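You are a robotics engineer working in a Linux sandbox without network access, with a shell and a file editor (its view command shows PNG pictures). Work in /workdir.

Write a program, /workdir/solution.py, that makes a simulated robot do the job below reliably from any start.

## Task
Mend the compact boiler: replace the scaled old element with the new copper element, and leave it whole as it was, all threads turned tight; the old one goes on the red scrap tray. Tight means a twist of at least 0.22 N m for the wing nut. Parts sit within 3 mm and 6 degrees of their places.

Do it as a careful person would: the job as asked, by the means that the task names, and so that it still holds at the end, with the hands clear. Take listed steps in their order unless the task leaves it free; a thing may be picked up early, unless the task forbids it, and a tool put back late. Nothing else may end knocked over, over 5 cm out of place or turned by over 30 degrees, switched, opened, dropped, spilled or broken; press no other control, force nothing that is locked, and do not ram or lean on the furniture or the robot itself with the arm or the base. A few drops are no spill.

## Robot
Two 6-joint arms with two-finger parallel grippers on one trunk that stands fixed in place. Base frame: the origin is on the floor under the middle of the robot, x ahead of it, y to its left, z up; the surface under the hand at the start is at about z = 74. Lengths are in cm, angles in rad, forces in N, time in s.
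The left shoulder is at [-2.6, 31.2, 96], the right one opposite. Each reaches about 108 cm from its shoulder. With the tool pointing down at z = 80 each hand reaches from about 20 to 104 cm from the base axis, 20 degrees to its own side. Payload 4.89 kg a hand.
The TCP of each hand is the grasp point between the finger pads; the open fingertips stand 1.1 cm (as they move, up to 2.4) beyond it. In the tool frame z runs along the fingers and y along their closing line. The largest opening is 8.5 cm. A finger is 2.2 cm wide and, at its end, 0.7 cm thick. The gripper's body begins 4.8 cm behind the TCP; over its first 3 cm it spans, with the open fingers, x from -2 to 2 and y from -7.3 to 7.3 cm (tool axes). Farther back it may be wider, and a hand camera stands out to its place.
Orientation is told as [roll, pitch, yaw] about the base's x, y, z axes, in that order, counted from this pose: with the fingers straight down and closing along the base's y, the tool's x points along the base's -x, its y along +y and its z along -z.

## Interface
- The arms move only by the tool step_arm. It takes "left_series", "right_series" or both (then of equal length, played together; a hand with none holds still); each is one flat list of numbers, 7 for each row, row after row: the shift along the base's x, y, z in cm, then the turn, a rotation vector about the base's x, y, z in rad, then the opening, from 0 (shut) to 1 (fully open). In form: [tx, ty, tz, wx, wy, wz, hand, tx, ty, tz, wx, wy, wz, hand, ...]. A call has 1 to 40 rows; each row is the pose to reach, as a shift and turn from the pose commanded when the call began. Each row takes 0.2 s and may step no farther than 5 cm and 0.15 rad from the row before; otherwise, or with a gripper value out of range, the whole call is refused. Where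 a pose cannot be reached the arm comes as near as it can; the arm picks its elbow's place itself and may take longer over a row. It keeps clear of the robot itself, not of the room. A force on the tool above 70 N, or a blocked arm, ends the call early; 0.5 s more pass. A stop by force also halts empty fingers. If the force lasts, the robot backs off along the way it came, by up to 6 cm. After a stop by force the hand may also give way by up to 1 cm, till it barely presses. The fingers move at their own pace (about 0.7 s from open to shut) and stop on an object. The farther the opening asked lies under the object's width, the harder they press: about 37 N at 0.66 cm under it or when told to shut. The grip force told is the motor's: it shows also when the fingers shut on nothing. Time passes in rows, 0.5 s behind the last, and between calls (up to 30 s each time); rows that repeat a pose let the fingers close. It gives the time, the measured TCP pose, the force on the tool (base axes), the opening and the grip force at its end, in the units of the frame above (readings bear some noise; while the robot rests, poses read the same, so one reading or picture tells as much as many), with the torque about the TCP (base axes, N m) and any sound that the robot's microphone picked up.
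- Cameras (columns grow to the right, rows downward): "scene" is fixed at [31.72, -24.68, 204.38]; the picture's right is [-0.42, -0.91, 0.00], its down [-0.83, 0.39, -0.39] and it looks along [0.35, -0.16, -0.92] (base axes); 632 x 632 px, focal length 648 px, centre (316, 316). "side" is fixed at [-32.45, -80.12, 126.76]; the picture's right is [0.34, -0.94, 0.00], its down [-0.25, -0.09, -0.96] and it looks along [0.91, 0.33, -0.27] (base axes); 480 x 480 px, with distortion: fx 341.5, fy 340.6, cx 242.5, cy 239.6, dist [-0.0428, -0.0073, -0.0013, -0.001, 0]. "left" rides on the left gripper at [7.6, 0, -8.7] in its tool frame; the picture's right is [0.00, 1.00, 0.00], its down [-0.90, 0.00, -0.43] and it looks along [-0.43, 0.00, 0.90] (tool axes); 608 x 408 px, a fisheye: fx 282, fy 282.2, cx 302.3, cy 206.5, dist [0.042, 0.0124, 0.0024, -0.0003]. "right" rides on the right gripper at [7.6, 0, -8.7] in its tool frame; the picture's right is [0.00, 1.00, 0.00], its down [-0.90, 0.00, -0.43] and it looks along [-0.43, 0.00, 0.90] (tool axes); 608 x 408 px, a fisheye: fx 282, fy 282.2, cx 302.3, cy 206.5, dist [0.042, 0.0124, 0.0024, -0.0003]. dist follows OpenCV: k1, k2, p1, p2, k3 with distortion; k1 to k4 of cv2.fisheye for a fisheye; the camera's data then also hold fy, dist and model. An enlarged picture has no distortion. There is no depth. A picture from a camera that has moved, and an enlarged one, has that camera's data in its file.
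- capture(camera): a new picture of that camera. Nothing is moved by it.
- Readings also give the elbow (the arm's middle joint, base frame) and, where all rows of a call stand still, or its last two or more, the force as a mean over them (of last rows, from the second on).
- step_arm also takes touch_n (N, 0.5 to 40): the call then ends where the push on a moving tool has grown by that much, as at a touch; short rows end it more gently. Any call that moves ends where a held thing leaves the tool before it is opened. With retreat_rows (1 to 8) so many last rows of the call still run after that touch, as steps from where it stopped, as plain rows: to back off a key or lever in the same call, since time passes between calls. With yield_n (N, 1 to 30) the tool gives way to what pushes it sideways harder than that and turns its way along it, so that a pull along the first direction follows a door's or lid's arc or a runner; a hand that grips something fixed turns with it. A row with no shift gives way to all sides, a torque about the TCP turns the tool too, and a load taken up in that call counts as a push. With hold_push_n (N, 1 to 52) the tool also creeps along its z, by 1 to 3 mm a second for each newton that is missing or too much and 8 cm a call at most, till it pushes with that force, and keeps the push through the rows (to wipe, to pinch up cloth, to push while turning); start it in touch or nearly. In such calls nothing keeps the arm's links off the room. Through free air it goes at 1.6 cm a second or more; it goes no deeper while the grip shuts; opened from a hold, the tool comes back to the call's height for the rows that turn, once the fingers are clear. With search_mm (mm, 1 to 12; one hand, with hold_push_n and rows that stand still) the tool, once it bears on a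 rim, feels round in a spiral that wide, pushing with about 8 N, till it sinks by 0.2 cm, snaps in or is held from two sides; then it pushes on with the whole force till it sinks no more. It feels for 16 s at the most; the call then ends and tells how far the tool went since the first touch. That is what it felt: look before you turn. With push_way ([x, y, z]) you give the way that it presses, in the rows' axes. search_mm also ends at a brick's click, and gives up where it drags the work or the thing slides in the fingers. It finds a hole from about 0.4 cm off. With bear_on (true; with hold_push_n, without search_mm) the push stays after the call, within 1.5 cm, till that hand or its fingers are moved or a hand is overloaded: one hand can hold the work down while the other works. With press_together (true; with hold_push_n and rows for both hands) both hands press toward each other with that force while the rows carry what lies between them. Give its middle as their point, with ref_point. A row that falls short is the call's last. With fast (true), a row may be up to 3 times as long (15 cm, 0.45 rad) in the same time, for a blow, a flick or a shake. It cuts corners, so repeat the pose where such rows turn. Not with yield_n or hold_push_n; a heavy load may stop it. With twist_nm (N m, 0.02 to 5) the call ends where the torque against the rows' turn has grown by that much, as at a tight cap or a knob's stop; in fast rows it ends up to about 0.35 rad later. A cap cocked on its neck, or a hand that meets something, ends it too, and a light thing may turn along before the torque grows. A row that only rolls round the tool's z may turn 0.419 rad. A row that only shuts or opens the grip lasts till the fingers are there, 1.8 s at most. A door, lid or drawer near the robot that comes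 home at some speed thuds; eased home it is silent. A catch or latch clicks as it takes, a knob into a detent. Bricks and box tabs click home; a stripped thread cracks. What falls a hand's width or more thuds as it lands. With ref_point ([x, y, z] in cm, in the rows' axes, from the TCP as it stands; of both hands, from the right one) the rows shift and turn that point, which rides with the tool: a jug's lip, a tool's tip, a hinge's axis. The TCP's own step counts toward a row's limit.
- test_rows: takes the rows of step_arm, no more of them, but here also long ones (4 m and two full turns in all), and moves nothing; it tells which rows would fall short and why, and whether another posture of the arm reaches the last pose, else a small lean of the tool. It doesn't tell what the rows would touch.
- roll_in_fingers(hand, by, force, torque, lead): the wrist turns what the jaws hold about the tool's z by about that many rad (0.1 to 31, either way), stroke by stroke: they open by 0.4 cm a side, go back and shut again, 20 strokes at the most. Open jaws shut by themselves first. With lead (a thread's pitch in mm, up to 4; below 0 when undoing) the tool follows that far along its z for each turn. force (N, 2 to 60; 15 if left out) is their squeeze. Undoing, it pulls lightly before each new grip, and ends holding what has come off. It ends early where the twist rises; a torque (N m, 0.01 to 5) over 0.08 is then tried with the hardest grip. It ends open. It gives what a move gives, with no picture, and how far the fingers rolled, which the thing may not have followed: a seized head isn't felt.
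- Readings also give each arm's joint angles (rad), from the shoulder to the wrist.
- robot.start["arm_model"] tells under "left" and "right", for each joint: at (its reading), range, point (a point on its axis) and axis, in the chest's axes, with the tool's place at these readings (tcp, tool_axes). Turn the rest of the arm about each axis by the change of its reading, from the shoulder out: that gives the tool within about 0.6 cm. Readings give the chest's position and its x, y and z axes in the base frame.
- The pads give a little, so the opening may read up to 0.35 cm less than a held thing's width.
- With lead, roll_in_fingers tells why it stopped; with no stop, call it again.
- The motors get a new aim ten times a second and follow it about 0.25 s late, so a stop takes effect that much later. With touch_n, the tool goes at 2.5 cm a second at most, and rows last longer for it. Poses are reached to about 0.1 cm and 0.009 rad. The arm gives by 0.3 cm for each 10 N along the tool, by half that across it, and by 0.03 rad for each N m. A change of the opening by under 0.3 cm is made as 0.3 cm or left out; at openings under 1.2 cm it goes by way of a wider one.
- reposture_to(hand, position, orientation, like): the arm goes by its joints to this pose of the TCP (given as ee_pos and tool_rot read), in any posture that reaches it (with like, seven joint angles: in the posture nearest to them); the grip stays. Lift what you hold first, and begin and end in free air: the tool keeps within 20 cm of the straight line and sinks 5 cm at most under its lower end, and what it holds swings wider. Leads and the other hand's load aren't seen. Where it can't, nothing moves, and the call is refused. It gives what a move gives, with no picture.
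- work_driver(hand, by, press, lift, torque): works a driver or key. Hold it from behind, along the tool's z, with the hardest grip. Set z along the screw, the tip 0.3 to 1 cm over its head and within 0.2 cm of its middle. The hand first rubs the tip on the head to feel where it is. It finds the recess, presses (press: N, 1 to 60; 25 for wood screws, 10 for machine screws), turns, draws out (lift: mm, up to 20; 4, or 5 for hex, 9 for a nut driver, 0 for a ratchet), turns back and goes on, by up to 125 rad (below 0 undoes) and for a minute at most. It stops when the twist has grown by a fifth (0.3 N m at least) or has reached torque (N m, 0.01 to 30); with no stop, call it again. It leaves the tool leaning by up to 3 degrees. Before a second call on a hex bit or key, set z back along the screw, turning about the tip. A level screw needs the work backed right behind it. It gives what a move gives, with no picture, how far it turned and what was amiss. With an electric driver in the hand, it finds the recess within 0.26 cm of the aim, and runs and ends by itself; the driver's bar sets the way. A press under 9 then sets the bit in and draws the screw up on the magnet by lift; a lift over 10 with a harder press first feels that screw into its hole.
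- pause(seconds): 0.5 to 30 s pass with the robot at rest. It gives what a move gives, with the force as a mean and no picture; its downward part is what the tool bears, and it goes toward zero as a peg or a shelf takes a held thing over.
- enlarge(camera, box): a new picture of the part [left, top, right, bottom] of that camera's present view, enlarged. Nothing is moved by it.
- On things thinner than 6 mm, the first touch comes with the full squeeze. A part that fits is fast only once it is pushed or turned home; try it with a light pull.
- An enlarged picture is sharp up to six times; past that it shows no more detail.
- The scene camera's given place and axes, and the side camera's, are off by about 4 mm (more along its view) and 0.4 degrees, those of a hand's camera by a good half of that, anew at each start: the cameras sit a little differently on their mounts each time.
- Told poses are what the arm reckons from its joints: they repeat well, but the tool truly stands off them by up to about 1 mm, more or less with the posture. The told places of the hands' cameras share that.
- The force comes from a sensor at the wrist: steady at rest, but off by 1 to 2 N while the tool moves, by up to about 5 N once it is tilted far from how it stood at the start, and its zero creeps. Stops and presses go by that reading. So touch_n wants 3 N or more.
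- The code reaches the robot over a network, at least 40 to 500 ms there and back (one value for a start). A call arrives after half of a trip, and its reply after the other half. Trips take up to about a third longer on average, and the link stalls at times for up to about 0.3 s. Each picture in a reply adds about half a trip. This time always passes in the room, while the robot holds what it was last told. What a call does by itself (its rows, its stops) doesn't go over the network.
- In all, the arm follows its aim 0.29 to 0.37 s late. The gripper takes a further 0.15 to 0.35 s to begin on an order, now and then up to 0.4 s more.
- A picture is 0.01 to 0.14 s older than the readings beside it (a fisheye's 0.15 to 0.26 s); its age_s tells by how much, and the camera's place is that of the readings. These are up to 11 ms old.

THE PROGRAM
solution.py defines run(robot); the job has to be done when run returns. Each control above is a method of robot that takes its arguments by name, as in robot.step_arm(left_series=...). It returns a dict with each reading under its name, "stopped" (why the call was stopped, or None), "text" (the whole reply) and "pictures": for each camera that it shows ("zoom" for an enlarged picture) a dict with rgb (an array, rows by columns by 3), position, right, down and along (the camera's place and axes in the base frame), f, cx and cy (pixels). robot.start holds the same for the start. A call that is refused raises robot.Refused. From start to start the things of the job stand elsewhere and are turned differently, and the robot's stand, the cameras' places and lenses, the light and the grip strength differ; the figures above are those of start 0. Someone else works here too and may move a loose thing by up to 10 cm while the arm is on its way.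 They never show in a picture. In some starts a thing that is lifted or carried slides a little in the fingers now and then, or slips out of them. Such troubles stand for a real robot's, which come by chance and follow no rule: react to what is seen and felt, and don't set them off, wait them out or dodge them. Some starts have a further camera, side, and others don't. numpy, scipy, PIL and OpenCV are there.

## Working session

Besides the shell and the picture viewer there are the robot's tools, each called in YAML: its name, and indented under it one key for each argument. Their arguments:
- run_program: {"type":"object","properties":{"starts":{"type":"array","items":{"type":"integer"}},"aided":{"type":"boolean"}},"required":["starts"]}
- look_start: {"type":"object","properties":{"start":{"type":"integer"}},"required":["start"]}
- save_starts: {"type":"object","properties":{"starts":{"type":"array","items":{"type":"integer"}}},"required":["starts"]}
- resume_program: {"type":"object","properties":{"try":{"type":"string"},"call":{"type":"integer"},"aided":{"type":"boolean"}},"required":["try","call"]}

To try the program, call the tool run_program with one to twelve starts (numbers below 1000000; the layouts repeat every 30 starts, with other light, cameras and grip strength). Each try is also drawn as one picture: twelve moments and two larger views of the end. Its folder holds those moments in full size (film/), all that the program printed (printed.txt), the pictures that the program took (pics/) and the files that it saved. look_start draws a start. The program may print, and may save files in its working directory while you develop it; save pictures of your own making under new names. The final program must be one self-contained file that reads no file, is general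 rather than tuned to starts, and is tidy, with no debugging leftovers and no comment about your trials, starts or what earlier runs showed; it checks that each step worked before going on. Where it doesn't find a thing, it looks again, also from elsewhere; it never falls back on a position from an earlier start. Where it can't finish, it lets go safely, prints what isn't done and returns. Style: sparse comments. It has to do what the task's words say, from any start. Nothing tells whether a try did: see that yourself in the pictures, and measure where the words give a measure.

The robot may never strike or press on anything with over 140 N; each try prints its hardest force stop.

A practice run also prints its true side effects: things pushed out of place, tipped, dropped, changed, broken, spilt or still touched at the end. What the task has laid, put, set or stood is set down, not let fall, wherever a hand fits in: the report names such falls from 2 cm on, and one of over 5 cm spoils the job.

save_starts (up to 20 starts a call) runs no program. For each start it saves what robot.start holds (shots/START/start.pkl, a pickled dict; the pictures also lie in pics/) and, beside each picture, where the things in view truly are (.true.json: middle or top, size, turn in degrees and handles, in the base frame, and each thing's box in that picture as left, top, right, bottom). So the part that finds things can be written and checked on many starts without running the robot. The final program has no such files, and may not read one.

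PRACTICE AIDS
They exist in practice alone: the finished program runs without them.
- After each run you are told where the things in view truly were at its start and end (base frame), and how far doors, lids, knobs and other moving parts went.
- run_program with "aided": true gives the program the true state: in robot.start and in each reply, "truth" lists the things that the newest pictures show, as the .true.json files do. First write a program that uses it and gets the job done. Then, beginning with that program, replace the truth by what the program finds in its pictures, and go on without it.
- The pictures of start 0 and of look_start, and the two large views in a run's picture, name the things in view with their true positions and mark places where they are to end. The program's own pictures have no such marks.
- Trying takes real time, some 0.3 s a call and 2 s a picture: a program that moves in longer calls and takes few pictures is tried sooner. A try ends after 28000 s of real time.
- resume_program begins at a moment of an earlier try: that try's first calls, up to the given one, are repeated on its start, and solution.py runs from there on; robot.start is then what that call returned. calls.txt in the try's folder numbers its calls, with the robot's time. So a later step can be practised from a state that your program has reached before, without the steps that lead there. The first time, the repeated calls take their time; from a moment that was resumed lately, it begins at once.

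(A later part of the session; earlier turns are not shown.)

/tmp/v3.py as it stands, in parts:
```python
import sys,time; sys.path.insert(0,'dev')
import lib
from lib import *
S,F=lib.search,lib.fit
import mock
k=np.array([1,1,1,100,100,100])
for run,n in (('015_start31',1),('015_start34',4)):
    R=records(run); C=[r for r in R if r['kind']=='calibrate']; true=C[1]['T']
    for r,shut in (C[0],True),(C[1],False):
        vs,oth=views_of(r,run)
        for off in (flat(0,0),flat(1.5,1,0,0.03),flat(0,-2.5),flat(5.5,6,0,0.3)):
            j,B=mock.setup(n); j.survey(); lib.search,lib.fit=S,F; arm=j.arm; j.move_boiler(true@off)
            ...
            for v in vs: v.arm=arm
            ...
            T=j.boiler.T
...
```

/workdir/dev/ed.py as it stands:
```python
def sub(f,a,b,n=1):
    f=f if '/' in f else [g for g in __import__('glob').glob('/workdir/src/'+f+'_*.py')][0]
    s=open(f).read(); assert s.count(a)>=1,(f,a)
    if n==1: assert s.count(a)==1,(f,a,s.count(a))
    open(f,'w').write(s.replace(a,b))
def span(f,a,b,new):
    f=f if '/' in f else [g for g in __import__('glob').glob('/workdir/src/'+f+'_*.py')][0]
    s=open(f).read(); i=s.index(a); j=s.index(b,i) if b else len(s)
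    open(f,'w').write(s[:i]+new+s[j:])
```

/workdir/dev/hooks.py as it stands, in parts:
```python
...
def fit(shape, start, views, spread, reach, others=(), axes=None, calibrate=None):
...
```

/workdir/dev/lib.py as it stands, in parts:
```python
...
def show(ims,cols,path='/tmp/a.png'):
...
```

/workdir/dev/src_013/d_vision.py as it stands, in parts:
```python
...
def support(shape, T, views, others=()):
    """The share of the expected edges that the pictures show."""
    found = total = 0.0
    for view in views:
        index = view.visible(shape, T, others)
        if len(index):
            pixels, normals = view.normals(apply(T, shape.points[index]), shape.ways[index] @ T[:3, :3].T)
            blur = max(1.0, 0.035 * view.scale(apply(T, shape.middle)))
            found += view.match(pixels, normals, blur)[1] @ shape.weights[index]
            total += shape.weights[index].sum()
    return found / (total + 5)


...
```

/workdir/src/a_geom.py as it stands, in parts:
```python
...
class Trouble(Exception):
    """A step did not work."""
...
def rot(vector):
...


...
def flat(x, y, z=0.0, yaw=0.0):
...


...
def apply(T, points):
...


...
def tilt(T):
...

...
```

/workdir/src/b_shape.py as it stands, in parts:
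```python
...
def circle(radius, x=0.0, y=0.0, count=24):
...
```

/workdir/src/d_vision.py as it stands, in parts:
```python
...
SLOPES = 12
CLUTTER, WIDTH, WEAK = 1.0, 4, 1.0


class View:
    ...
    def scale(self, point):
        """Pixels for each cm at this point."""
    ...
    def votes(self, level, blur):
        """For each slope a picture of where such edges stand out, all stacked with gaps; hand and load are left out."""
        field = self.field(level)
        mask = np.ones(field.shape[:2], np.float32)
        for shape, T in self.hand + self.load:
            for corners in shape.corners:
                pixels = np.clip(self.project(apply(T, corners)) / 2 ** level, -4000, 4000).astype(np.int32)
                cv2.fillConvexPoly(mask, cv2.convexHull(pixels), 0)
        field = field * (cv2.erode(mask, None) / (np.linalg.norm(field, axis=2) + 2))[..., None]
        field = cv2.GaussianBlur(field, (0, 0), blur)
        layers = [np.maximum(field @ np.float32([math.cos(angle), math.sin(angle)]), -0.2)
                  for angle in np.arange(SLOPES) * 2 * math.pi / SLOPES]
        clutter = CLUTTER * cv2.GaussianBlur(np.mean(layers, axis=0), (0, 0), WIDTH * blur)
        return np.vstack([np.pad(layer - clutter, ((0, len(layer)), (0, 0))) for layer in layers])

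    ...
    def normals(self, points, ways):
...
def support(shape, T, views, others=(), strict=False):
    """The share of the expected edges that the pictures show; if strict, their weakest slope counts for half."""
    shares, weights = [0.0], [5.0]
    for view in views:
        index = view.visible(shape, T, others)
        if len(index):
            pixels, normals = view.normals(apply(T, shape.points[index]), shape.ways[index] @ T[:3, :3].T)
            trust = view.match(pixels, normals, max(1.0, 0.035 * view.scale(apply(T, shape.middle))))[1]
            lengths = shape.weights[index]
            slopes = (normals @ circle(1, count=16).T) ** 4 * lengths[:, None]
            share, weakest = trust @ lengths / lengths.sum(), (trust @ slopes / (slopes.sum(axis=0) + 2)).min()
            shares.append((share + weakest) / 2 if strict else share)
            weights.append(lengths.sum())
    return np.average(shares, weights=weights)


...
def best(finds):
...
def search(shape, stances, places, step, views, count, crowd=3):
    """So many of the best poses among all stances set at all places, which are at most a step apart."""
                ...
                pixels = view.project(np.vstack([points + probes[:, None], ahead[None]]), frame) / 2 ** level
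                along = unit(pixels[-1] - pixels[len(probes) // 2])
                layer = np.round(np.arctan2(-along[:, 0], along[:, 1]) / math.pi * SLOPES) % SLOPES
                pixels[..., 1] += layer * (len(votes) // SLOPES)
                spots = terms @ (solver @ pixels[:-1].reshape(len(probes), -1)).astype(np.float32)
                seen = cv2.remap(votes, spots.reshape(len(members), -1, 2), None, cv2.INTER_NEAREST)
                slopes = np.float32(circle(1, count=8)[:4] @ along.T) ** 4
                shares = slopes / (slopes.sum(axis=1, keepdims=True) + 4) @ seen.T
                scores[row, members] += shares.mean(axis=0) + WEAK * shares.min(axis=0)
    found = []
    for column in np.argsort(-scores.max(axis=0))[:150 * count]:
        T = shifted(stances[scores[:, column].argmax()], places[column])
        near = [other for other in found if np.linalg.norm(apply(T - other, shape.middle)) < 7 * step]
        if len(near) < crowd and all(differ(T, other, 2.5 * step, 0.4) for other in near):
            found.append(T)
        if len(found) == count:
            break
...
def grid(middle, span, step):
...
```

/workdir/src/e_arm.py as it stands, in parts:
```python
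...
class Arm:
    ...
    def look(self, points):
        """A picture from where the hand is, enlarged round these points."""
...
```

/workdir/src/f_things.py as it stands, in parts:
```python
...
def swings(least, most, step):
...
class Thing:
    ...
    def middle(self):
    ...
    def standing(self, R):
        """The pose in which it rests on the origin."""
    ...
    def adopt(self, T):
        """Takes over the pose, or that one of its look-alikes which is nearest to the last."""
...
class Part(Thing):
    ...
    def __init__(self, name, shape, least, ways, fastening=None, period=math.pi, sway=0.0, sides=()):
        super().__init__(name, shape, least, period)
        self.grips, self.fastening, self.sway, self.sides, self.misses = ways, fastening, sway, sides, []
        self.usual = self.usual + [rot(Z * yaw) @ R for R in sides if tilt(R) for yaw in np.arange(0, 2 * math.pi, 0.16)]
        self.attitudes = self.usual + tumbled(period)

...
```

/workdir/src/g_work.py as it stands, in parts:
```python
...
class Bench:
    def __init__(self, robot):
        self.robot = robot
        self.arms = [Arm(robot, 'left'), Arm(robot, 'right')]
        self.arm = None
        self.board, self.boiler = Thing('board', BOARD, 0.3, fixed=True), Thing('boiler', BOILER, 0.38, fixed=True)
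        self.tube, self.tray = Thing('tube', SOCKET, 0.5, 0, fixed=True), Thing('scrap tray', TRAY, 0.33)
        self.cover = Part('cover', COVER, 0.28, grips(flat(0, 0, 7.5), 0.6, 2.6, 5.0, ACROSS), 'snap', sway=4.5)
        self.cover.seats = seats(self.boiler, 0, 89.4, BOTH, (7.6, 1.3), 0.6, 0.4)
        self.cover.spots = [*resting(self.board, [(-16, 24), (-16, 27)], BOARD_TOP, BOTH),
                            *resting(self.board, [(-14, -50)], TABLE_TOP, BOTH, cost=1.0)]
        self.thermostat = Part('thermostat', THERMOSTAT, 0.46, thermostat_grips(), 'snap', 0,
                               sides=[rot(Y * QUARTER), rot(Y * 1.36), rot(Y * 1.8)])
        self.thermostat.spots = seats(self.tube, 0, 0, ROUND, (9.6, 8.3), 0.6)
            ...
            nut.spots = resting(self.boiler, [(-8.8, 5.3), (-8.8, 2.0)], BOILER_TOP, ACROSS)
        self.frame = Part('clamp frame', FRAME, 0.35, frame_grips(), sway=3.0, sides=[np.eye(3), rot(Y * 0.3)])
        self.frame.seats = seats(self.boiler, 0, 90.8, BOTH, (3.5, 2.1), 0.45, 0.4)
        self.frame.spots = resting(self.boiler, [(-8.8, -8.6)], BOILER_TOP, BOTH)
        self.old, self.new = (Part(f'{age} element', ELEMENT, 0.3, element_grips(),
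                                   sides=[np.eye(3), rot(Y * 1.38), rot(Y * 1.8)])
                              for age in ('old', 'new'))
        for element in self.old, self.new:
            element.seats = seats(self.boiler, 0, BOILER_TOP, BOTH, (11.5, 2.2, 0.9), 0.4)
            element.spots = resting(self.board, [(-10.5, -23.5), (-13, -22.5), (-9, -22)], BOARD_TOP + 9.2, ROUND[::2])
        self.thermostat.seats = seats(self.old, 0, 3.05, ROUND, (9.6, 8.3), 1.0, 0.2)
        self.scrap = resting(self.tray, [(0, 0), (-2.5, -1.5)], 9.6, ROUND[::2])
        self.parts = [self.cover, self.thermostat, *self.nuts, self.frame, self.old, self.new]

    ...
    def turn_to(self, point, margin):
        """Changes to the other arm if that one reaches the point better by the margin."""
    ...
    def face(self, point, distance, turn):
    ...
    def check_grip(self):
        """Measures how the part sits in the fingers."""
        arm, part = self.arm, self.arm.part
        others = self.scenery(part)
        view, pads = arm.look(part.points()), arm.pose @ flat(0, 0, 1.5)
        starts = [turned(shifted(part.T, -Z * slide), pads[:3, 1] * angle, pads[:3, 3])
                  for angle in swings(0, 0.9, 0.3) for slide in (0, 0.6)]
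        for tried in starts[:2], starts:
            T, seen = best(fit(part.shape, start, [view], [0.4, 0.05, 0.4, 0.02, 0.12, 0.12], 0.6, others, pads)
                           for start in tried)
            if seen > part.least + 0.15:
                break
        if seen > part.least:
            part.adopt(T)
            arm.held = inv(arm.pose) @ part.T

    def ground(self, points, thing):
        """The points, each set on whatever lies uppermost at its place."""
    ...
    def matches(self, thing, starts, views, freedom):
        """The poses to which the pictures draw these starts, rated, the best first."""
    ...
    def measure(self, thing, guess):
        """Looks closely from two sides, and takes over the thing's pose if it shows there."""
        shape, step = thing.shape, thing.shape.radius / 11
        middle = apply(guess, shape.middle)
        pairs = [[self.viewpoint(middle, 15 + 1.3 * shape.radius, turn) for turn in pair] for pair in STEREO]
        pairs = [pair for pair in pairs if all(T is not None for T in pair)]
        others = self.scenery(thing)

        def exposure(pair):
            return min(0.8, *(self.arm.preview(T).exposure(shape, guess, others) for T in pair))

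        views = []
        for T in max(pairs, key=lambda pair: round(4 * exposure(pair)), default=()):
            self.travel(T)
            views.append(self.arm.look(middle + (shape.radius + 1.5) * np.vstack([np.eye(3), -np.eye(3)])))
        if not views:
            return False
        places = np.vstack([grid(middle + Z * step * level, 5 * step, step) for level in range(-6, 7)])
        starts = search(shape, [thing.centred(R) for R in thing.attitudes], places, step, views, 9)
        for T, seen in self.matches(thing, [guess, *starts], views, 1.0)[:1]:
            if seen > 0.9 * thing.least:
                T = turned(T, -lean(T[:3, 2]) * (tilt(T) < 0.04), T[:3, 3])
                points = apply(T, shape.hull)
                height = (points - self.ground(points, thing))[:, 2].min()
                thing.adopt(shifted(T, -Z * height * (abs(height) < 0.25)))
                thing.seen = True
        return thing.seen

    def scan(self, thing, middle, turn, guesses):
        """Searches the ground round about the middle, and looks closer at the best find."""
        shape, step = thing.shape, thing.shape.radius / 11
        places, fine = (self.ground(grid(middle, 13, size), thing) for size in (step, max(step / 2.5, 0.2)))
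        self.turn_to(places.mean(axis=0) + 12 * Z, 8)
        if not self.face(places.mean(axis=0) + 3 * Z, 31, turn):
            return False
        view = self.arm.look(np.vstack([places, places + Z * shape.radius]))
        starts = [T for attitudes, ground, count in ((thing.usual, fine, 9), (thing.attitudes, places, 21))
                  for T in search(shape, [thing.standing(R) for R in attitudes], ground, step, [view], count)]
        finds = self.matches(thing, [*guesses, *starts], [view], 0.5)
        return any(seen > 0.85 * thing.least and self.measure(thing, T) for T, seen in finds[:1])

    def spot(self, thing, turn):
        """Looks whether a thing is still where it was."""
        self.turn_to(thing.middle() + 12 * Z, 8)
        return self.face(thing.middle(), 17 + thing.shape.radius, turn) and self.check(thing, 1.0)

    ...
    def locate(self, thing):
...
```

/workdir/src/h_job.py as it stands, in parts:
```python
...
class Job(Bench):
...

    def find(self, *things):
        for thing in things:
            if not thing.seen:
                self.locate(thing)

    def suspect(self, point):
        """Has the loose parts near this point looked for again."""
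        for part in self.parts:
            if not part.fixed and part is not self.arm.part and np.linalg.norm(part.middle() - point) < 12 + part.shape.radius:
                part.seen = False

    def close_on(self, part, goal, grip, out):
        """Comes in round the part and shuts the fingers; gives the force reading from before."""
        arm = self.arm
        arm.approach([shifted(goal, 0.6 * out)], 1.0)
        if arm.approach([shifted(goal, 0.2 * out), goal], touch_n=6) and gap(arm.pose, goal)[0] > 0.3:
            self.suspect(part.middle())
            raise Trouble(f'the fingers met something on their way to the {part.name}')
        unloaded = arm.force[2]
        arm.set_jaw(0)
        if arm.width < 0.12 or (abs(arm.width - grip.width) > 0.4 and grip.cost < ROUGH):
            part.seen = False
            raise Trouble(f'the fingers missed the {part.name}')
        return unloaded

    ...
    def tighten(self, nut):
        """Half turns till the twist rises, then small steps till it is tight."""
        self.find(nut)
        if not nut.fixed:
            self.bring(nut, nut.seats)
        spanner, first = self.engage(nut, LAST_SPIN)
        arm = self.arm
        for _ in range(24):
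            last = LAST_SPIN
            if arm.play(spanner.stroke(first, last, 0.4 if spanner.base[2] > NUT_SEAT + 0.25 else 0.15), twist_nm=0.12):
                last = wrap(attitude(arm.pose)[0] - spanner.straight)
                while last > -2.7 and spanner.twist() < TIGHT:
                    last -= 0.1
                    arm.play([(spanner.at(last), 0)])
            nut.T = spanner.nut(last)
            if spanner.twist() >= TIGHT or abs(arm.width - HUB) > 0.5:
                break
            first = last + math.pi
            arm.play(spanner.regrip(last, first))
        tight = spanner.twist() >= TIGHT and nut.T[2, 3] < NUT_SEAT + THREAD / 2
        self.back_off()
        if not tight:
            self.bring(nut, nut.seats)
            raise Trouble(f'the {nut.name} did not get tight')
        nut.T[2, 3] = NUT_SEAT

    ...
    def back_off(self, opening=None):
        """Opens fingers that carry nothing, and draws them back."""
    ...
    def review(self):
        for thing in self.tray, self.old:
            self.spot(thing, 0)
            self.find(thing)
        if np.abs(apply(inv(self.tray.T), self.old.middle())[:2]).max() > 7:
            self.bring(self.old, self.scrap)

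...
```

```bash
cd /workdir && cat > /tmp/e.py <<'E'
from ed import *
sub('d',"\nCLUTTER, WIDTH, WEAK = 1.0, 4, 1.0","")
sub('d',"CLUTTER * cv2.GaussianBlur(np.mean(layers, axis=0), (0, 0), WIDTH * blur)","cv2.GaussianBlur(np.mean(layers, axis=0), (0, 0), 4 * blur)")
sub('d',"WEAK * shares.min","shares.min")
sub('d','''    """The share of the expected edges that the pictures show; if strict, their weakest slope counts for half."""''',
'''    """The share of the expected edges that the pictures show.

    If strict, edges that fall together count once, and the weakest slope counts for half."""''')
sub('d',"""            slopes = (normals @ circle(1, count=16).T) ** 4""","""            if strict:
                size = shape.radius * view.scale(apply(T, shape.middle)) / 8.5
                crowd = np.exp(-((pixels[:, None] - pixels) ** 2).sum(axis=2) / size ** 2) * (normals @ normals.T) ** 2
                lengths = lengths * np.median(crowd @ lengths) / (crowd @ lengths)
            slopes = (normals @ circle(1, count=16).T) ** 4""")
sub('d',"(share + weakest) / 2 if strict","math.sqrt(share * weakest) if strict")
sub('f',"""        self.usual = self.usual + [rot(Z * yaw) @ R for R in sides if tilt(R) for yaw in np.arange(0, 2 * math.pi, 0.16)]
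""","""        self.usual = self.usual + [rot(Z * yaw) @ R @ rot(Z * spin) for R in sides if tilt(R)
                                   for spin in {0, period / 2} for yaw in np.arange(0, 2 * math.pi, 0.16)]
""")
sub('g',"places, step, views, 9)","places, step, views, 12, 12)")
span('g',"    def scan(self","    def spot",'''    def scan(self, thing, middle, turn, guesses):
        """Searches the ground round about the middle, and looks closer at the best finds."""
        shape, step = thing.shape, thing.shape.radius / 11
        places, fine = (self.ground(grid(middle, 10 + shape.radius, size), thing) for size in (step, max(step / 2.5, 0.2)))
        centre = self.ground(grid(middle, 12, 1.0), thing).mean(axis=0)
        self.turn_to(centre + 12 * Z, 8)
        if not self.face(centre + 3 * Z, 31, turn):
            return False
        view = self.arm.look(np.vstack([places, places + Z * shape.radius]))
        starts = [T for attitudes, ground, count in ((thing.usual, fine, 12), (thing.attitudes, places, 24))
                  for T in search(shape, [thing.standing(R) for R in attitudes], ground, step, [view], count, count / 4)]
        finds = [T for T, seen in self.matches(thing, [*guesses, *starts], [view], 0.5) if seen > 0.85 * thing.least]
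        elsewhere = [T for T in finds if np.linalg.norm(apply(T - finds[0], shape.middle)) > shape.radius]
        return any(self.measure(thing, T) for T in finds[:1] + elsewhere[:1])

''')
sub('g',"""        if seen > part.least:
            part.adopt(T)""","""        else:
            T, seen = best([(T, seen), *(fit(part.shape, T @ flat(0, 0, 0, turn), [view], [0.3] * 3 + [0.1] * 3, 0.6, others)
                                         for turn in swings(0, 0.3, 0.15))])
        if seen > part.least:
            part.adopt(T)""")
sub('g',"(11.5, 2.2, 0.9), 0.4)","(11.5, 2.2, 0.9), 0.7)")
sub('g',"        self.arm = None\n","        self.arm, self.doubts = None, set()\n")
span('h',"    def find(self","    def close_on",'''    def find(self, *things):
        for thing in sorted(things, key=lambda thing: not thing.seen):
            if thing.seen and thing in self.doubts:
                self.spot(thing, 0)
            self.doubts.discard(thing)
        for thing in sorted(things, key=lambda thing: -thing.shape.radius):
            if not thing.seen:
                self.locate(thing)

    def suspect(self, point):
        """Has the loose parts near this point looked at again."""
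        self.doubts.update(part for part in self.parts if not part.fixed and part is not self.arm.part
                           and np.linalg.norm((part.middle() - point)[:2]) < 12 + part.shape.radius)

''')
sub('h',"        for thing in sorted(things, key=lambda thing: not thing.seen):\n","        for thing in things:\n")
sub('h',"""            self.suspect(part.middle())
            raise Trouble(f'the fingers met""","""            part.seen = False
            raise Trouble(f'the fingers met""")
sub('h',"""            self.suspect(part.middle())
            raise Trouble(f'no hand can""","""            part.seen = held
            raise Trouble(f'no hand can""")
sub('h',"""        for thing in self.tray, self.old:
            self.spot(thing, 0)
            self.find(thing)
""","""        self.doubts.update([self.tray, self.old])
        self.find(self.tray, self.old)
""")
sub('h',"""                self.back_off()
        return action""","""                self.back_off()
                for part in self.parts:
                    if not part.seen:
                        self.suspect(part.middle())
        return action""")
E
PYTHONPATH=dev python /tmp/e.py; cat dev/t_survey.py | head -30; export OMP_NUM_THREADS=1 OPENBLAS_NUM_THREADS=1; python /tmp/v3.py > /tmp/r1.txt & python dev/t_survey.py 0 1 2 3 4 5 6 7 8 9 10 11 12 13 14; wait; cut -c1-60 /tmp/r1.txt
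```

```text
import sys,time; sys.path.insert(0,'dev')
from mock import *
for f in sorted(glob.glob('runs/011_start*/home.pkl')):
    n=int(re.search(r'start(\d+)',f)[1]); H=pickle.load(open(f,'rb')); tr=truths(n)
    B=flat(*tr['service cover']['centre'][:2],0,math.radians(tr['service cover']['yaw']+90))
    pics=H if isinstance(H,dict) else None
    out=[]
    for cam,p in pics.items():
        p=p.get('pictures',{cam:p}).get(cam,p) if 'rgb' not in p else p
        t=time.time(); view=View(p); stances=[flat(0,0,0,yaw) for yaw in np.arange(-1,.8,.06)]
        fs=[fit(BENCH,T,[view],[2,2,.4,0,0,.06],2.0) for T in search(BENCH,stances,grid((85,0,0),(24,54),1.5),1.5,[view],6)]
        T,s=best(fs); wrong=max([s for T,s in fs if gap(T,B)[0]>4],default=0)
        out.append(f"{cam} {s:.2f}/{wrong:.2f} e{gap(T,B)[0]:.1f} {time.time()-t:.0f}s")
    print(n,' | '.join(out))
0 scene 0.67/0.25 e0.8 0s | right 0.48/0.29 e0.4 0s | left 0.49/0.29 e0.5 0s | side 0.66/0.31 e0.4 0s
1 scene 0.66/0.33 e0.3 0s | right 0.40/0.21 e0.4 0s | left 0.47/0.30 e0.5 0s | side 0.65/0.28 e1.0 0s
11 scene 0.63/0.27 e0.4 0s | right 0.41/0.21 e0.6 0s | left 0.52/0.29 e0.4 0s
12 scene 0.68/0.37 e0.6 0s | right 0.47/0.18 e0.3 0s | left 0.52/0.28 e0.3 0s | side 0.63/0.28 e0.5 0s
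13 scene 0.63/0.24 e1.6 0s | right 0.40/0.24 e0.4 0s | left 0.49/0.25 e0.4 0s | side 0.62/0.35 e0.5 0s
14 scene 0.63/0.27 e0.5 0s | right 0.41/0.23 e0.5 0s | left 0.44/0.23 e0.8 0s
2 scene 0.68/0.35 e0.7 0s | right 0.45/0.23 e0.8 0s | left 0.52/0.25 e0.4 0s | side 0.64/0.31 e0.8 0s
3 scene 0.68/0.40 e0.7 0s | right 0.50/0.28 e0.5 0s | left 0.55/0.34 e0.2 0s | side 0.71/0.38 e0.5 0s
4 scene 0.63/0.38 e1.2 0s | right 0.51/0.24 e0.2 0s | left 0.48/0.27 e0.3 0s | side 0.67/0.38 e0.6 0s
5 scene 0.67/0.36 e1.0 0s | right 0.41/0.21 e0.2 0s | left 0.47/0.26 e0.8 0s | side 0.62/0.24 e0.4 0s
7 scene 0.66/0.42 e0.3 0s | right 0.40/0.22 e0.4 0s | left 0.44/0.27 e0.3 0s | side 0.66/0.30 e0.6 0s
9 scene 0.62/0.28 e1.2 0s | right 0.40/0.23 e0.4 0s | left 0.47/0.25 e0.5 0s | side 0.67/0.39 e0.5 0s
015_start31 True [-0.082 -0.023] 0.13 [-0.406  0.303  0.019 
015_start31 True [-0.082 -0.023] 0.13 [-0.406  0.303  0.019 
015_start31 True [-0.082 -0.023] 0.13 [-0.406  0.303  0.019 
015_start31 True [-0.082 -0.023] 0.13 [-0.406  0.303  0.019 
015_start31 False [-0.001 -0.   ] 0.01 [-0.25   0.275  0.004
015_start31 False [ 0.001 -0.001] 0.03 [-0.251  0.287  0.006
015_start31 False [-0.001 -0.003] 0.02 [-0.245  0.286  0.006
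015_start31 False [ 0.068 -0.086] -0.39 [-0.068  0.11   0.06
015_start34 True [-0.066 -0.017] 0.17 [-0.309  0.306  0.155 
015_start34 True [-0.066 -0.017] 0.17 [-0.308  0.307  0.155 
015_start34 True [-0.066 -0.017] 0.17 [-0.308  0.307  0.155 
015_start34 True [-0.066 -0.017] 0.17 [-0.309  0.307  0.155 
015_start34 False [0. 0.] 0.0 [-0.118  0.214  0.095  0.008  
015_start34 False [0.001 0.   ] 0.01 [-0.108  0.217  0.103  
015_start34 False [-0.002 -0.002] 0.01 [-0.104  0.218  0.101
015_start34 False [-0.002 -0.002] 0.0 [-0.113  0.226  0.093 
```

```bash
cd /workdir && ls && ls src dev runs && wc -l src/* && cat dev/build.sh
```

```text
dev
pics
runs
shots
solution.py
src
start0
dev:
base0.py
build.sh
e1.py
e2.py
e3.py
e4.py
e5.py
e6.py
e7.py
e8.py
e9.py
ed.py
hooks.py
lib.py
mk.sh
mock.py
rect.py
rectz.py
resume.py
see.py
src_013
t_case.py
t_plan.py
t_rank.py
t_scan.py
t_score.py
t_survey.py
t_thresh.py
tile.py
tri.py
tune.py
x1.py
x2.py
x3.py
x_drop.py
x_res.py

runs:
001_start0
003_start8
004_start8
005_start8
006_start8
007_start8
008_start8
009_start8
010_start8
011_start0
011_start1
011_start11
011_start12
011_start13
011_start14
011_start2
011_start3
011_start4
011_start5
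011_start7
011_start9
012_start0
012_start13
012_start2
012_start7
013_start0
013_start13
013_start2
013_start7
014_start0
015_start31
015_start34
016_start13
016_start32
016_start7
017_start7

src:
a_geom.py
b_shape.py
c_parts.py
d_vision.py
e_arm.py
f_things.py
g_work.py
h_job.py
   98 src/a_geom.py
  139 src/b_shape.py
   61 src/c_parts.py
  242 src/d_vision.py
  159 src/e_arm.py
  170 src/f_things.py
  332 src/g_work.py
  371 src/h_job.py
 1572 total
#!/bin/bash
# build.sh [final | extra.py]
cd /workdir
python - "$@" <<'P'
import sys,glob
s='\n\n\n'.join(open(f).read().strip('\n') for f in sorted(glob.glob('src/[a-z]_*.py')))+'\n'
if sys.argv[1:]!=['final']:
    s+=open('dev/hooks.py').read()
    for f in sys.argv[1:]: s+=open(f).read()
compile(s,'solution.py','exec'); open('solution.py','w').write(s); print(len(s.split('\n')),'lines')
P
```

```bash
cd /workdir && cat src/a_geom.py src/b_shape.py src/c_parts.py
```

```text
import collections
import contextlib
import functools
import itertools
import math
import re

import cv2
import numpy as np
from scipy.spatial import ConvexHull

X, Y, Z = np.eye(3)
DOWN = np.diag([-1.0, 1.0, -1.0])


class Trouble(Exception):
    """A step did not work."""


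# ---------------------------------------------------------------- poses

def rot(vector):
    return cv2.Rodrigues(np.asarray(vector, float))[0]


def rotvec(R):
    axis = np.array([R[2, 1] - R[1, 2], R[0, 2] - R[2, 0], R[1, 0] - R[0, 1]]) / 2
    sine, cosine = np.linalg.norm(axis), (np.trace(R[:3, :3]) - 1) / 2
    if cosine > -0.99:
        return axis * (math.atan2(sine, cosine) / max(sine, 1e-12))
    outer = (R[:3, :3] + R[:3, :3].T) / 2 - cosine * np.eye(3)
    way = unit(outer[np.argmax(np.diag(outer))])
    return way * math.atan2(sine, cosine) * (1 if way @ axis >= 0 else -1)


def unit(vector):
    return vector / np.maximum(np.linalg.norm(vector, axis=-1, keepdims=True), 1e-12)


def wrap(angle, period=2 * math.pi):
    return (angle + period / 2) % period - period / 2


def pose(position=(0, 0, 0), R=np.eye(3)):
    T = np.eye(4)
    T[:3, :3], T[:3, 3] = R, position
    return T


def flat(x, y, z=0.0, yaw=0.0):
    return pose((x, y, z), rot(Z * yaw))


def inv(T):
    return pose(-T[:3, :3].T @ T[:3, 3], T[:3, :3].T)


def apply(T, points):
    return np.asarray(points, float) @ T[:3, :3].T + T[:3, 3]


def shifted(T, shift):
    return pose(T[:3, 3] + shift, T[:3, :3])


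def turned(T, vector, about):
    R = rot(vector)
    return pose(about + R @ (T[:3, 3] - about), R @ T[:3, :3])


def between(A, B, share):
    R = rot(rotvec(B[:3, :3] @ A[:3, :3].T) * share) @ A[:3, :3]
    return pose(A[:3, 3] + (B[:3, 3] - A[:3, 3]) * share, R)


def gap(A, B):
    return np.linalg.norm(A[:3, 3] - B[:3, 3]), np.linalg.norm(rotvec(A[:3, :3] @ B[:3, :3].T))


def differ(A, B, distance, angle):
    return np.any(np.greater(gap(A, B), (distance, angle)))


def heading(vector):
    return math.atan2(vector[1], vector[0])


def lean(axis):
    """The level rotation vector that takes the vertical onto this axis."""
    return unit(np.cross(Z, axis)) * math.acos(np.clip(axis[2], -1, 1))


def tilt(T):
    return math.acos(np.clip(T[2, 2], -1, 1))


def yaw_of(T):
    return heading(rot(-lean(T[:3, 2])) @ T[:3, 0])
# ---------------------------------------------------------------- shapes

def ring(points, z):
    return np.c_[points, np.full(len(points), z)]


def circle(radius, x=0.0, y=0.0, count=24):
    return oval(radius, radius, 2, count) + (x, y)


def oval(a, b, power, count=40):
    angle = (np.arange(count) + 0.5) * 2 * math.pi / count
    c, s = np.cos(angle), np.sin(angle)
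    radius = (np.abs(c) ** power + np.abs(s) ** power) ** (-1 / power)
    return np.c_[a * radius * c, b * radius * s]


def plate(x0, x1, y0, y1, corner=0.0, steps=1):
    """A rectangle with cut (one step) or rounded corners."""
    points = []
    for k, (x, y) in enumerate([(x1 - corner, y1 - corner), (x0 + corner, y1 - corner),
                                (x0 + corner, y0 + corner), (x1 - corner, y0 + corner)]):
        for angle in (k + np.linspace(0, 1, steps + 1 if corner else 1)) * math.pi / 2:
            points.append((x + corner * math.cos(angle), y + corner * math.sin(angle)))
    return np.array(points)


def fourfold(quarter):
    quarter = np.array(quarter, float)
    half = np.vstack([quarter, quarter[::-1] * (-1, 1)])
    return np.vstack([half, -half])


def prism(outline, z0, z1, top=None):
    return np.vstack([ring(outline, z0), ring(outline if top is None else top, z1)])


def box(x0, x1, y0, y1, z0, z1):
    return prism(plate(x0, x1, y0, y1), z0, z1)


def rod(a, b, radius):
    a, b = np.array(a, float), np.array(b, float)
    return apply(pose(a, rot(lean(unit(b - a)))), prism(circle(radius, count=16), 0, np.linalg.norm(b - a)))


def mirrored(*solids):
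    """The solids and their copies half a turn round the vertical."""
    return [*solids, *(solid * (-1, -1, 1) for solid in solids)]


class Shape:
    """Convex solids with sample points along their edges; marks are closed lines drawn on them."""

    def __init__(self, solids, marks=(), spacing=0.5, plain=()):
        self.planes, self.corners, self.sketches, samples = [], [], {}, []
        for index, points in enumerate([*solids, *plain]):
            hull = ConvexHull(points)
            self.planes.append(np.unique(hull.equations.round(5), axis=0))
            self.corners.append(points[hull.vertices])
            if index >= len(solids):
                continue
            for face, k in itertools.product(range(len(hull.simplices)), range(3)):
                other = hull.neighbors[face, k]
                n1, n2 = hull.equations[face, :3], hull.equations[other, :3]
                if face < other and n1 @ n2 < 0.9999:
                    samples.append((*points[np.delete(hull.simplices[face], k)], n1, n2, (n1 @ n2 < 0.87, 0, 0)))
        for line in marks:
            samples += [(a, b, Z, Z, (1, 1, 0)) for a, b in zip(line, np.roll(line, -1, axis=0))]
        samples = np.array(samples, float).reshape(-1, 5, 3)
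        length = np.linalg.norm(samples[:, 1] - samples[:, 0], axis=1)
        counts = np.maximum(1, np.round(length / spacing)).astype(int)
        share = np.concatenate([[], *((np.arange(n) + 0.5) / n for n in counts)])[:, None]
        a, b, self.side1, self.side2, kind = np.repeat(samples, counts, axis=0).transpose(1, 0, 2)
        self.points, self.ways = a + (b - a) * share, unit(b - a)
        self.crease, self.drawn = kind[:, 0] > 0, kind[:, 1]
        self.weights = np.repeat(length / counts, counts) / spacing
        self.hull = np.vstack(self.corners)
        self.low, self.high = self.hull.min(axis=0), self.hull.max(axis=0)
        self.middle, self.radius = (self.low + self.high) / 2, np.linalg.norm(self.high - self.low) / 2
        probes = np.vstack([self.hull, self.points])
        self.probes = probes[np.unique(np.floor(probes / (2 * spacing)), axis=0, return_index=True)[1]]

    def hides(self, eye, points):
        hidden = np.zeros(len(points), bool)
        for planes in self.planes:
            start = planes[:, :3] @ eye + planes[:, 3] + 0.03
            end = points @ planes[:, :3].T + planes[:, 3] + 0.03
            with np.errstate(divide='ignore', invalid='ignore'):
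                crossing = start / (start - end)
            enter = np.where(start > 0, np.where(end < 0, crossing, 9), 0).max(axis=1)
            leave = np.where((start <= 0) & (end > 0), crossing, 1).min(axis=1)
            hidden |= enter < leave
        return hidden

    def edges(self, eye):
        """The samples that show as edges from this place."""
        sight = eye - self.points
        front1, front2 = (sight * self.side1).sum(1) > 0, (sight * self.side2).sum(1) > 0
        index = np.flatnonzero((front1 != front2) | (front1 & self.crease))
        return index[~self.hides(eye, self.points[index] + 0.3 * self.drawn[index, None] * Z)]

    def sketch(self, eye, count=96):
        """So many evenly spread samples of the edges that show from about this side."""
        side = tuple(np.round(6 * unit(eye - self.middle)))
        if side not in self.sketches:
            index = self.edges(eye)
            length = np.cumsum(self.weights[index])
            self.sketches[side] = index[np.searchsorted(length, (np.arange(count) + 0.5) / count * length[-1])]
        return self.sketches[side]

    def distance(self, points, limit):
        """How near the points come, up to that limit."""
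        points = points[((points > self.low - limit) & (points < self.high + limit)).all(axis=1)]
        if not len(points):
            return limit
        return min(limit, *((points @ planes[:, :3].T + planes[:, 3]).max(axis=1).min() for planes in self.planes))

    def top(self, points):
        """The height of the shape at these places."""
        best = np.full(len(points), -np.inf)
        for planes in self.planes:
            upper = planes[planes[:, 2] > 0.01]
            height = (-(points[:, :2] @ upper[:, :2].T + upper[:, 3]) / upper[:, 2]).min(axis=1)
            inside = (np.c_[points[:, :2], height] @ planes[:, :3].T + planes[:, 3]).max(axis=1) < 0.01
            best = np.where(inside, np.maximum(best, height), best)
        return best


def clearance(moving, fixed, limit=3.0):
    """The least distance between two lists of shapes with their poses."""
    for (a, A), (b, B) in itertools.product(moving, fixed):
        if np.linalg.norm(apply(A, a.middle) - apply(B, b.middle)) < a.radius + b.radius + limit:
            relative = inv(B) @ A
            limit = min(limit, b.distance(apply(relative, a.probes), max(limit, 0.0)))
            limit = min(limit, a.distance(apply(inv(relative), b.probes), max(limit, 0.0)))
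            if limit < -1:
                break
    return limit
# The boiler, the board and the table have their origin on the floor under the element, x away from the robot.
TABLE_TOP, BOARD_TOP, BOILER_TOP, NUT_SEAT = 74.0, 75.2, 90.2, 91.1
STUD, TUBE = 7.8, np.array([-10.2, -33.1, 83.6])
BOARD_SOLIDS = [box(-17.7, 15.3, -38, 38, TABLE_TOP, BOARD_TOP), prism(circle(1.2, *TUBE[:2]), BOARD_TOP, TUBE[2]),
                box(-0.7, 4.7, -32.6, -30.1, BOARD_TOP, 84.9), box(-0.7, 4.7, -22.0, -19.5, BOARD_TOP, 84.9)]
CASE = prism(plate(-13.0, 12.4, -12.4, 12.4, 3.6, 5), 75.8, 89.4, plate(-12.8, 12.2, -12.2, 12.2, 3.5, 5))
CASE_TOP = ring(plate(-12.25, 11.65, -11.6, 11.6, 3.0, 5), BOILER_TOP)
CASE_MARKS = [ring(plate(-10.62, -6.96, -8.78, -3.97), BOILER_TOP), ring(circle(0.8, -8.75, 8.0), BOILER_TOP + 0.05)]
COVER_SOLIDS = [prism(fourfold([(5.42, 8.05), (5.1, 10.17), (4.27, 10.62)]), 0, 6.6,
                      fourfold([(5.1, 7.75), (4.8, 9.93), (3.87, 10.26)])), box(-1.2, 1.2, -4.35, 4.35, 6.6, 8.35)]
TRAY_SOLID = prism(plate(-9.6, 9.6, -8.7, 8.7, 1.0, 4), 0, 3.0, plate(-10, 10, -9, 9, 1.1, 4))

ROOM = Shape([], plain=[box(-23.5, 55, -125, 49, 70, TABLE_TOP), box(-150, 60, 50, 60, 0, 200),
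                        prism(plate(21, 52, -68, -5), TABLE_TOP, 102, plate(30, 44, -68, -5)),
                        prism(plate(0, 25, -70, -44.5, 4), TABLE_TOP, 83, plate(4, 21, -66, -49, 4)),
                        box(-18, 20, -115, -76, TABLE_TOP, 79)])
BOARD = Shape(BOARD_SOLIDS, plain=[box(-0.7, 4.7, -32.6, -32.1, 84.9, 85.5), box(-0.7, 4.7, -20.0, -19.5, 84.9, 85.5)])
BOILER = Shape([prism(oval(4.17, 6.35, 2.6), 89.4, 90.68),
                *mirrored(prism(circle(0.89, 0, STUD), 89.4, 90.8),
                          np.vstack([prism(circle(0.39, 0, STUD), 90.8, 92.43), ring(circle(0.3, 0, STUD), 92.6)]))],
               [ring(fourfold([(5.81, 8.44), (5.48, 10.36), (4.5, 11.0)]), BOILER_TOP), *CASE_MARKS], 0.3,
               plain=[CASE, box(-12.2, -5.9, -11.5, 11.5, 89.4, BOILER_TOP), box(5.9, 11.6, -11.5, 11.5, 89.4, BOILER_TOP)])
SHUT_SOLIDS = [np.vstack([CASE, CASE_TOP]), *(solid + 89.4 * Z for solid in COVER_SOLIDS)]
SHUT_BOILER = Shape(SHUT_SOLIDS[1:], CASE_MARKS, 0.4, plain=SHUT_SOLIDS[:1])
BENCH = Shape([*SHUT_SOLIDS, *BOARD_SOLIDS, TRAY_SOLID + (0, 26.5, BOARD_TOP)], CASE_MARKS, 1.0)
TRAY = Shape([TRAY_SOLID])
TRAY_WALLS = Shape([], plain=[box(-10, 10, -9, 9, 0, 0.4),
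                              *mirrored(box(9.4, 10, -9, 9, 0, 3), box(-10, 10, 8.4, 9, 0, 3))])
COVER = Shape(COVER_SOLIDS)
THERMOSTAT = Shape([np.vstack([prism(circle(2.0), 0, 1.76), ring(circle(1.8), 1.97)]), prism(circle(0.3), -7.9, 0)],
                   [ring(circle(0.72), 2.0)], 0.2)
WING = np.array([(x, y, z) for x in (-0.18, 0.18)
                 for y, z in [(0.55, 0.25), (1.66, 0.94), (1.79, 1.93), (1.31, 2.11), (0.55, 0.95)]])
NUT = Shape([prism(circle(0.78), 0, 1.04), *mirrored(WING)], [ring(circle(0.43), 1.04)], 0.12)
FRAME = Shape(mirrored(box(2.55, 2.8, -5.78, 5.78, 0, 1.38), box(2.0, 2.8, -5.78, 5.78, 0, 0.27),
                       box(-2.0, 2.0, 4.43, 5.78, 0, 0.27), box(-1.19, 1.19, 5.78, 7.04, 0, 0.27),
                       prism(circle(1.2, 0, STUD), 0, 0.27)), mirrored(ring(circle(0.48, 0, STUD), 0.27)), 0.3)
ELEMENT = Shape([prism(oval(3.6, 5.8, 2.6), 0, 0.5), prism(circle(1.1), 0.3, 3.0), prism(circle(0.58), -6.9, 0),
                 *mirrored(prism(circle(0.38, 1.35, 2.95), -7.8, 0), prism(circle(0.38, 1.35, -2.95), -7.8, 0),
                           rod((1.35, -1.9, -8.82), (1.35, 1.9, -8.82), 0.38),
                           prism(circle(0.38, 0, 3.0), 0.3, 0.8), box(-0.04, 0.04, 2.69, 3.31, 0.8, 1.66))],
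                [ring(oval(3.0, 5.2, 2.6), 0.6), ring(circle(0.41), 2.86)], 0.3)
SOCKET = Shape([prism(circle(1.2), BOARD_TOP - TUBE[2], 0)], [ring(circle(0.6), -0.25)], 0.2)
WRIST = Shape([prism(circle(4.2, count=12), -24, -8), box(3, 10, -2.5, 2.5, -13, -7)])
JOINT = Shape([prism(circle(6, count=8), -6, 6)], spacing=1.0)


def fingertip(opening):
    return np.interp(opening, [0, 1.5, 4.6, 7.0, 8.5], [2.4, 2.35, 2.0, 1.55, 1.1])


@functools.lru_cache
def fingers(opening):
    y, tip = opening / 2, fingertip(opening)
    knuckle = 5.2 + 0.25 * opening
    pad = box(-1.15, 1.15, y, y + 0.8, tip - 3.8, tip)
    finger = np.vstack([ring(plate(-0.7, 0.7, y + 0.7, y + 1.4), tip - 0.8),
                        ring(plate(-0.7, 0.7, y + 0.7, y + 2.0), tip - 3.8)])
    link = np.vstack([ring(plate(-1.7, 1.7, y + 0.4, y + 1.9), tip - 3.7),
                      ring(plate(-1.1, 1.1, y + 0.4, y + 3.9), tip - 4.2), ring(plate(-2.0, 2.0, 0.6, knuckle), -7.8)])
    return Shape([*mirrored(pad, finger, link), box(-3.0, 3.0, -3.8, 3.8, -8.0, -6.0)], spacing=0.3)
```

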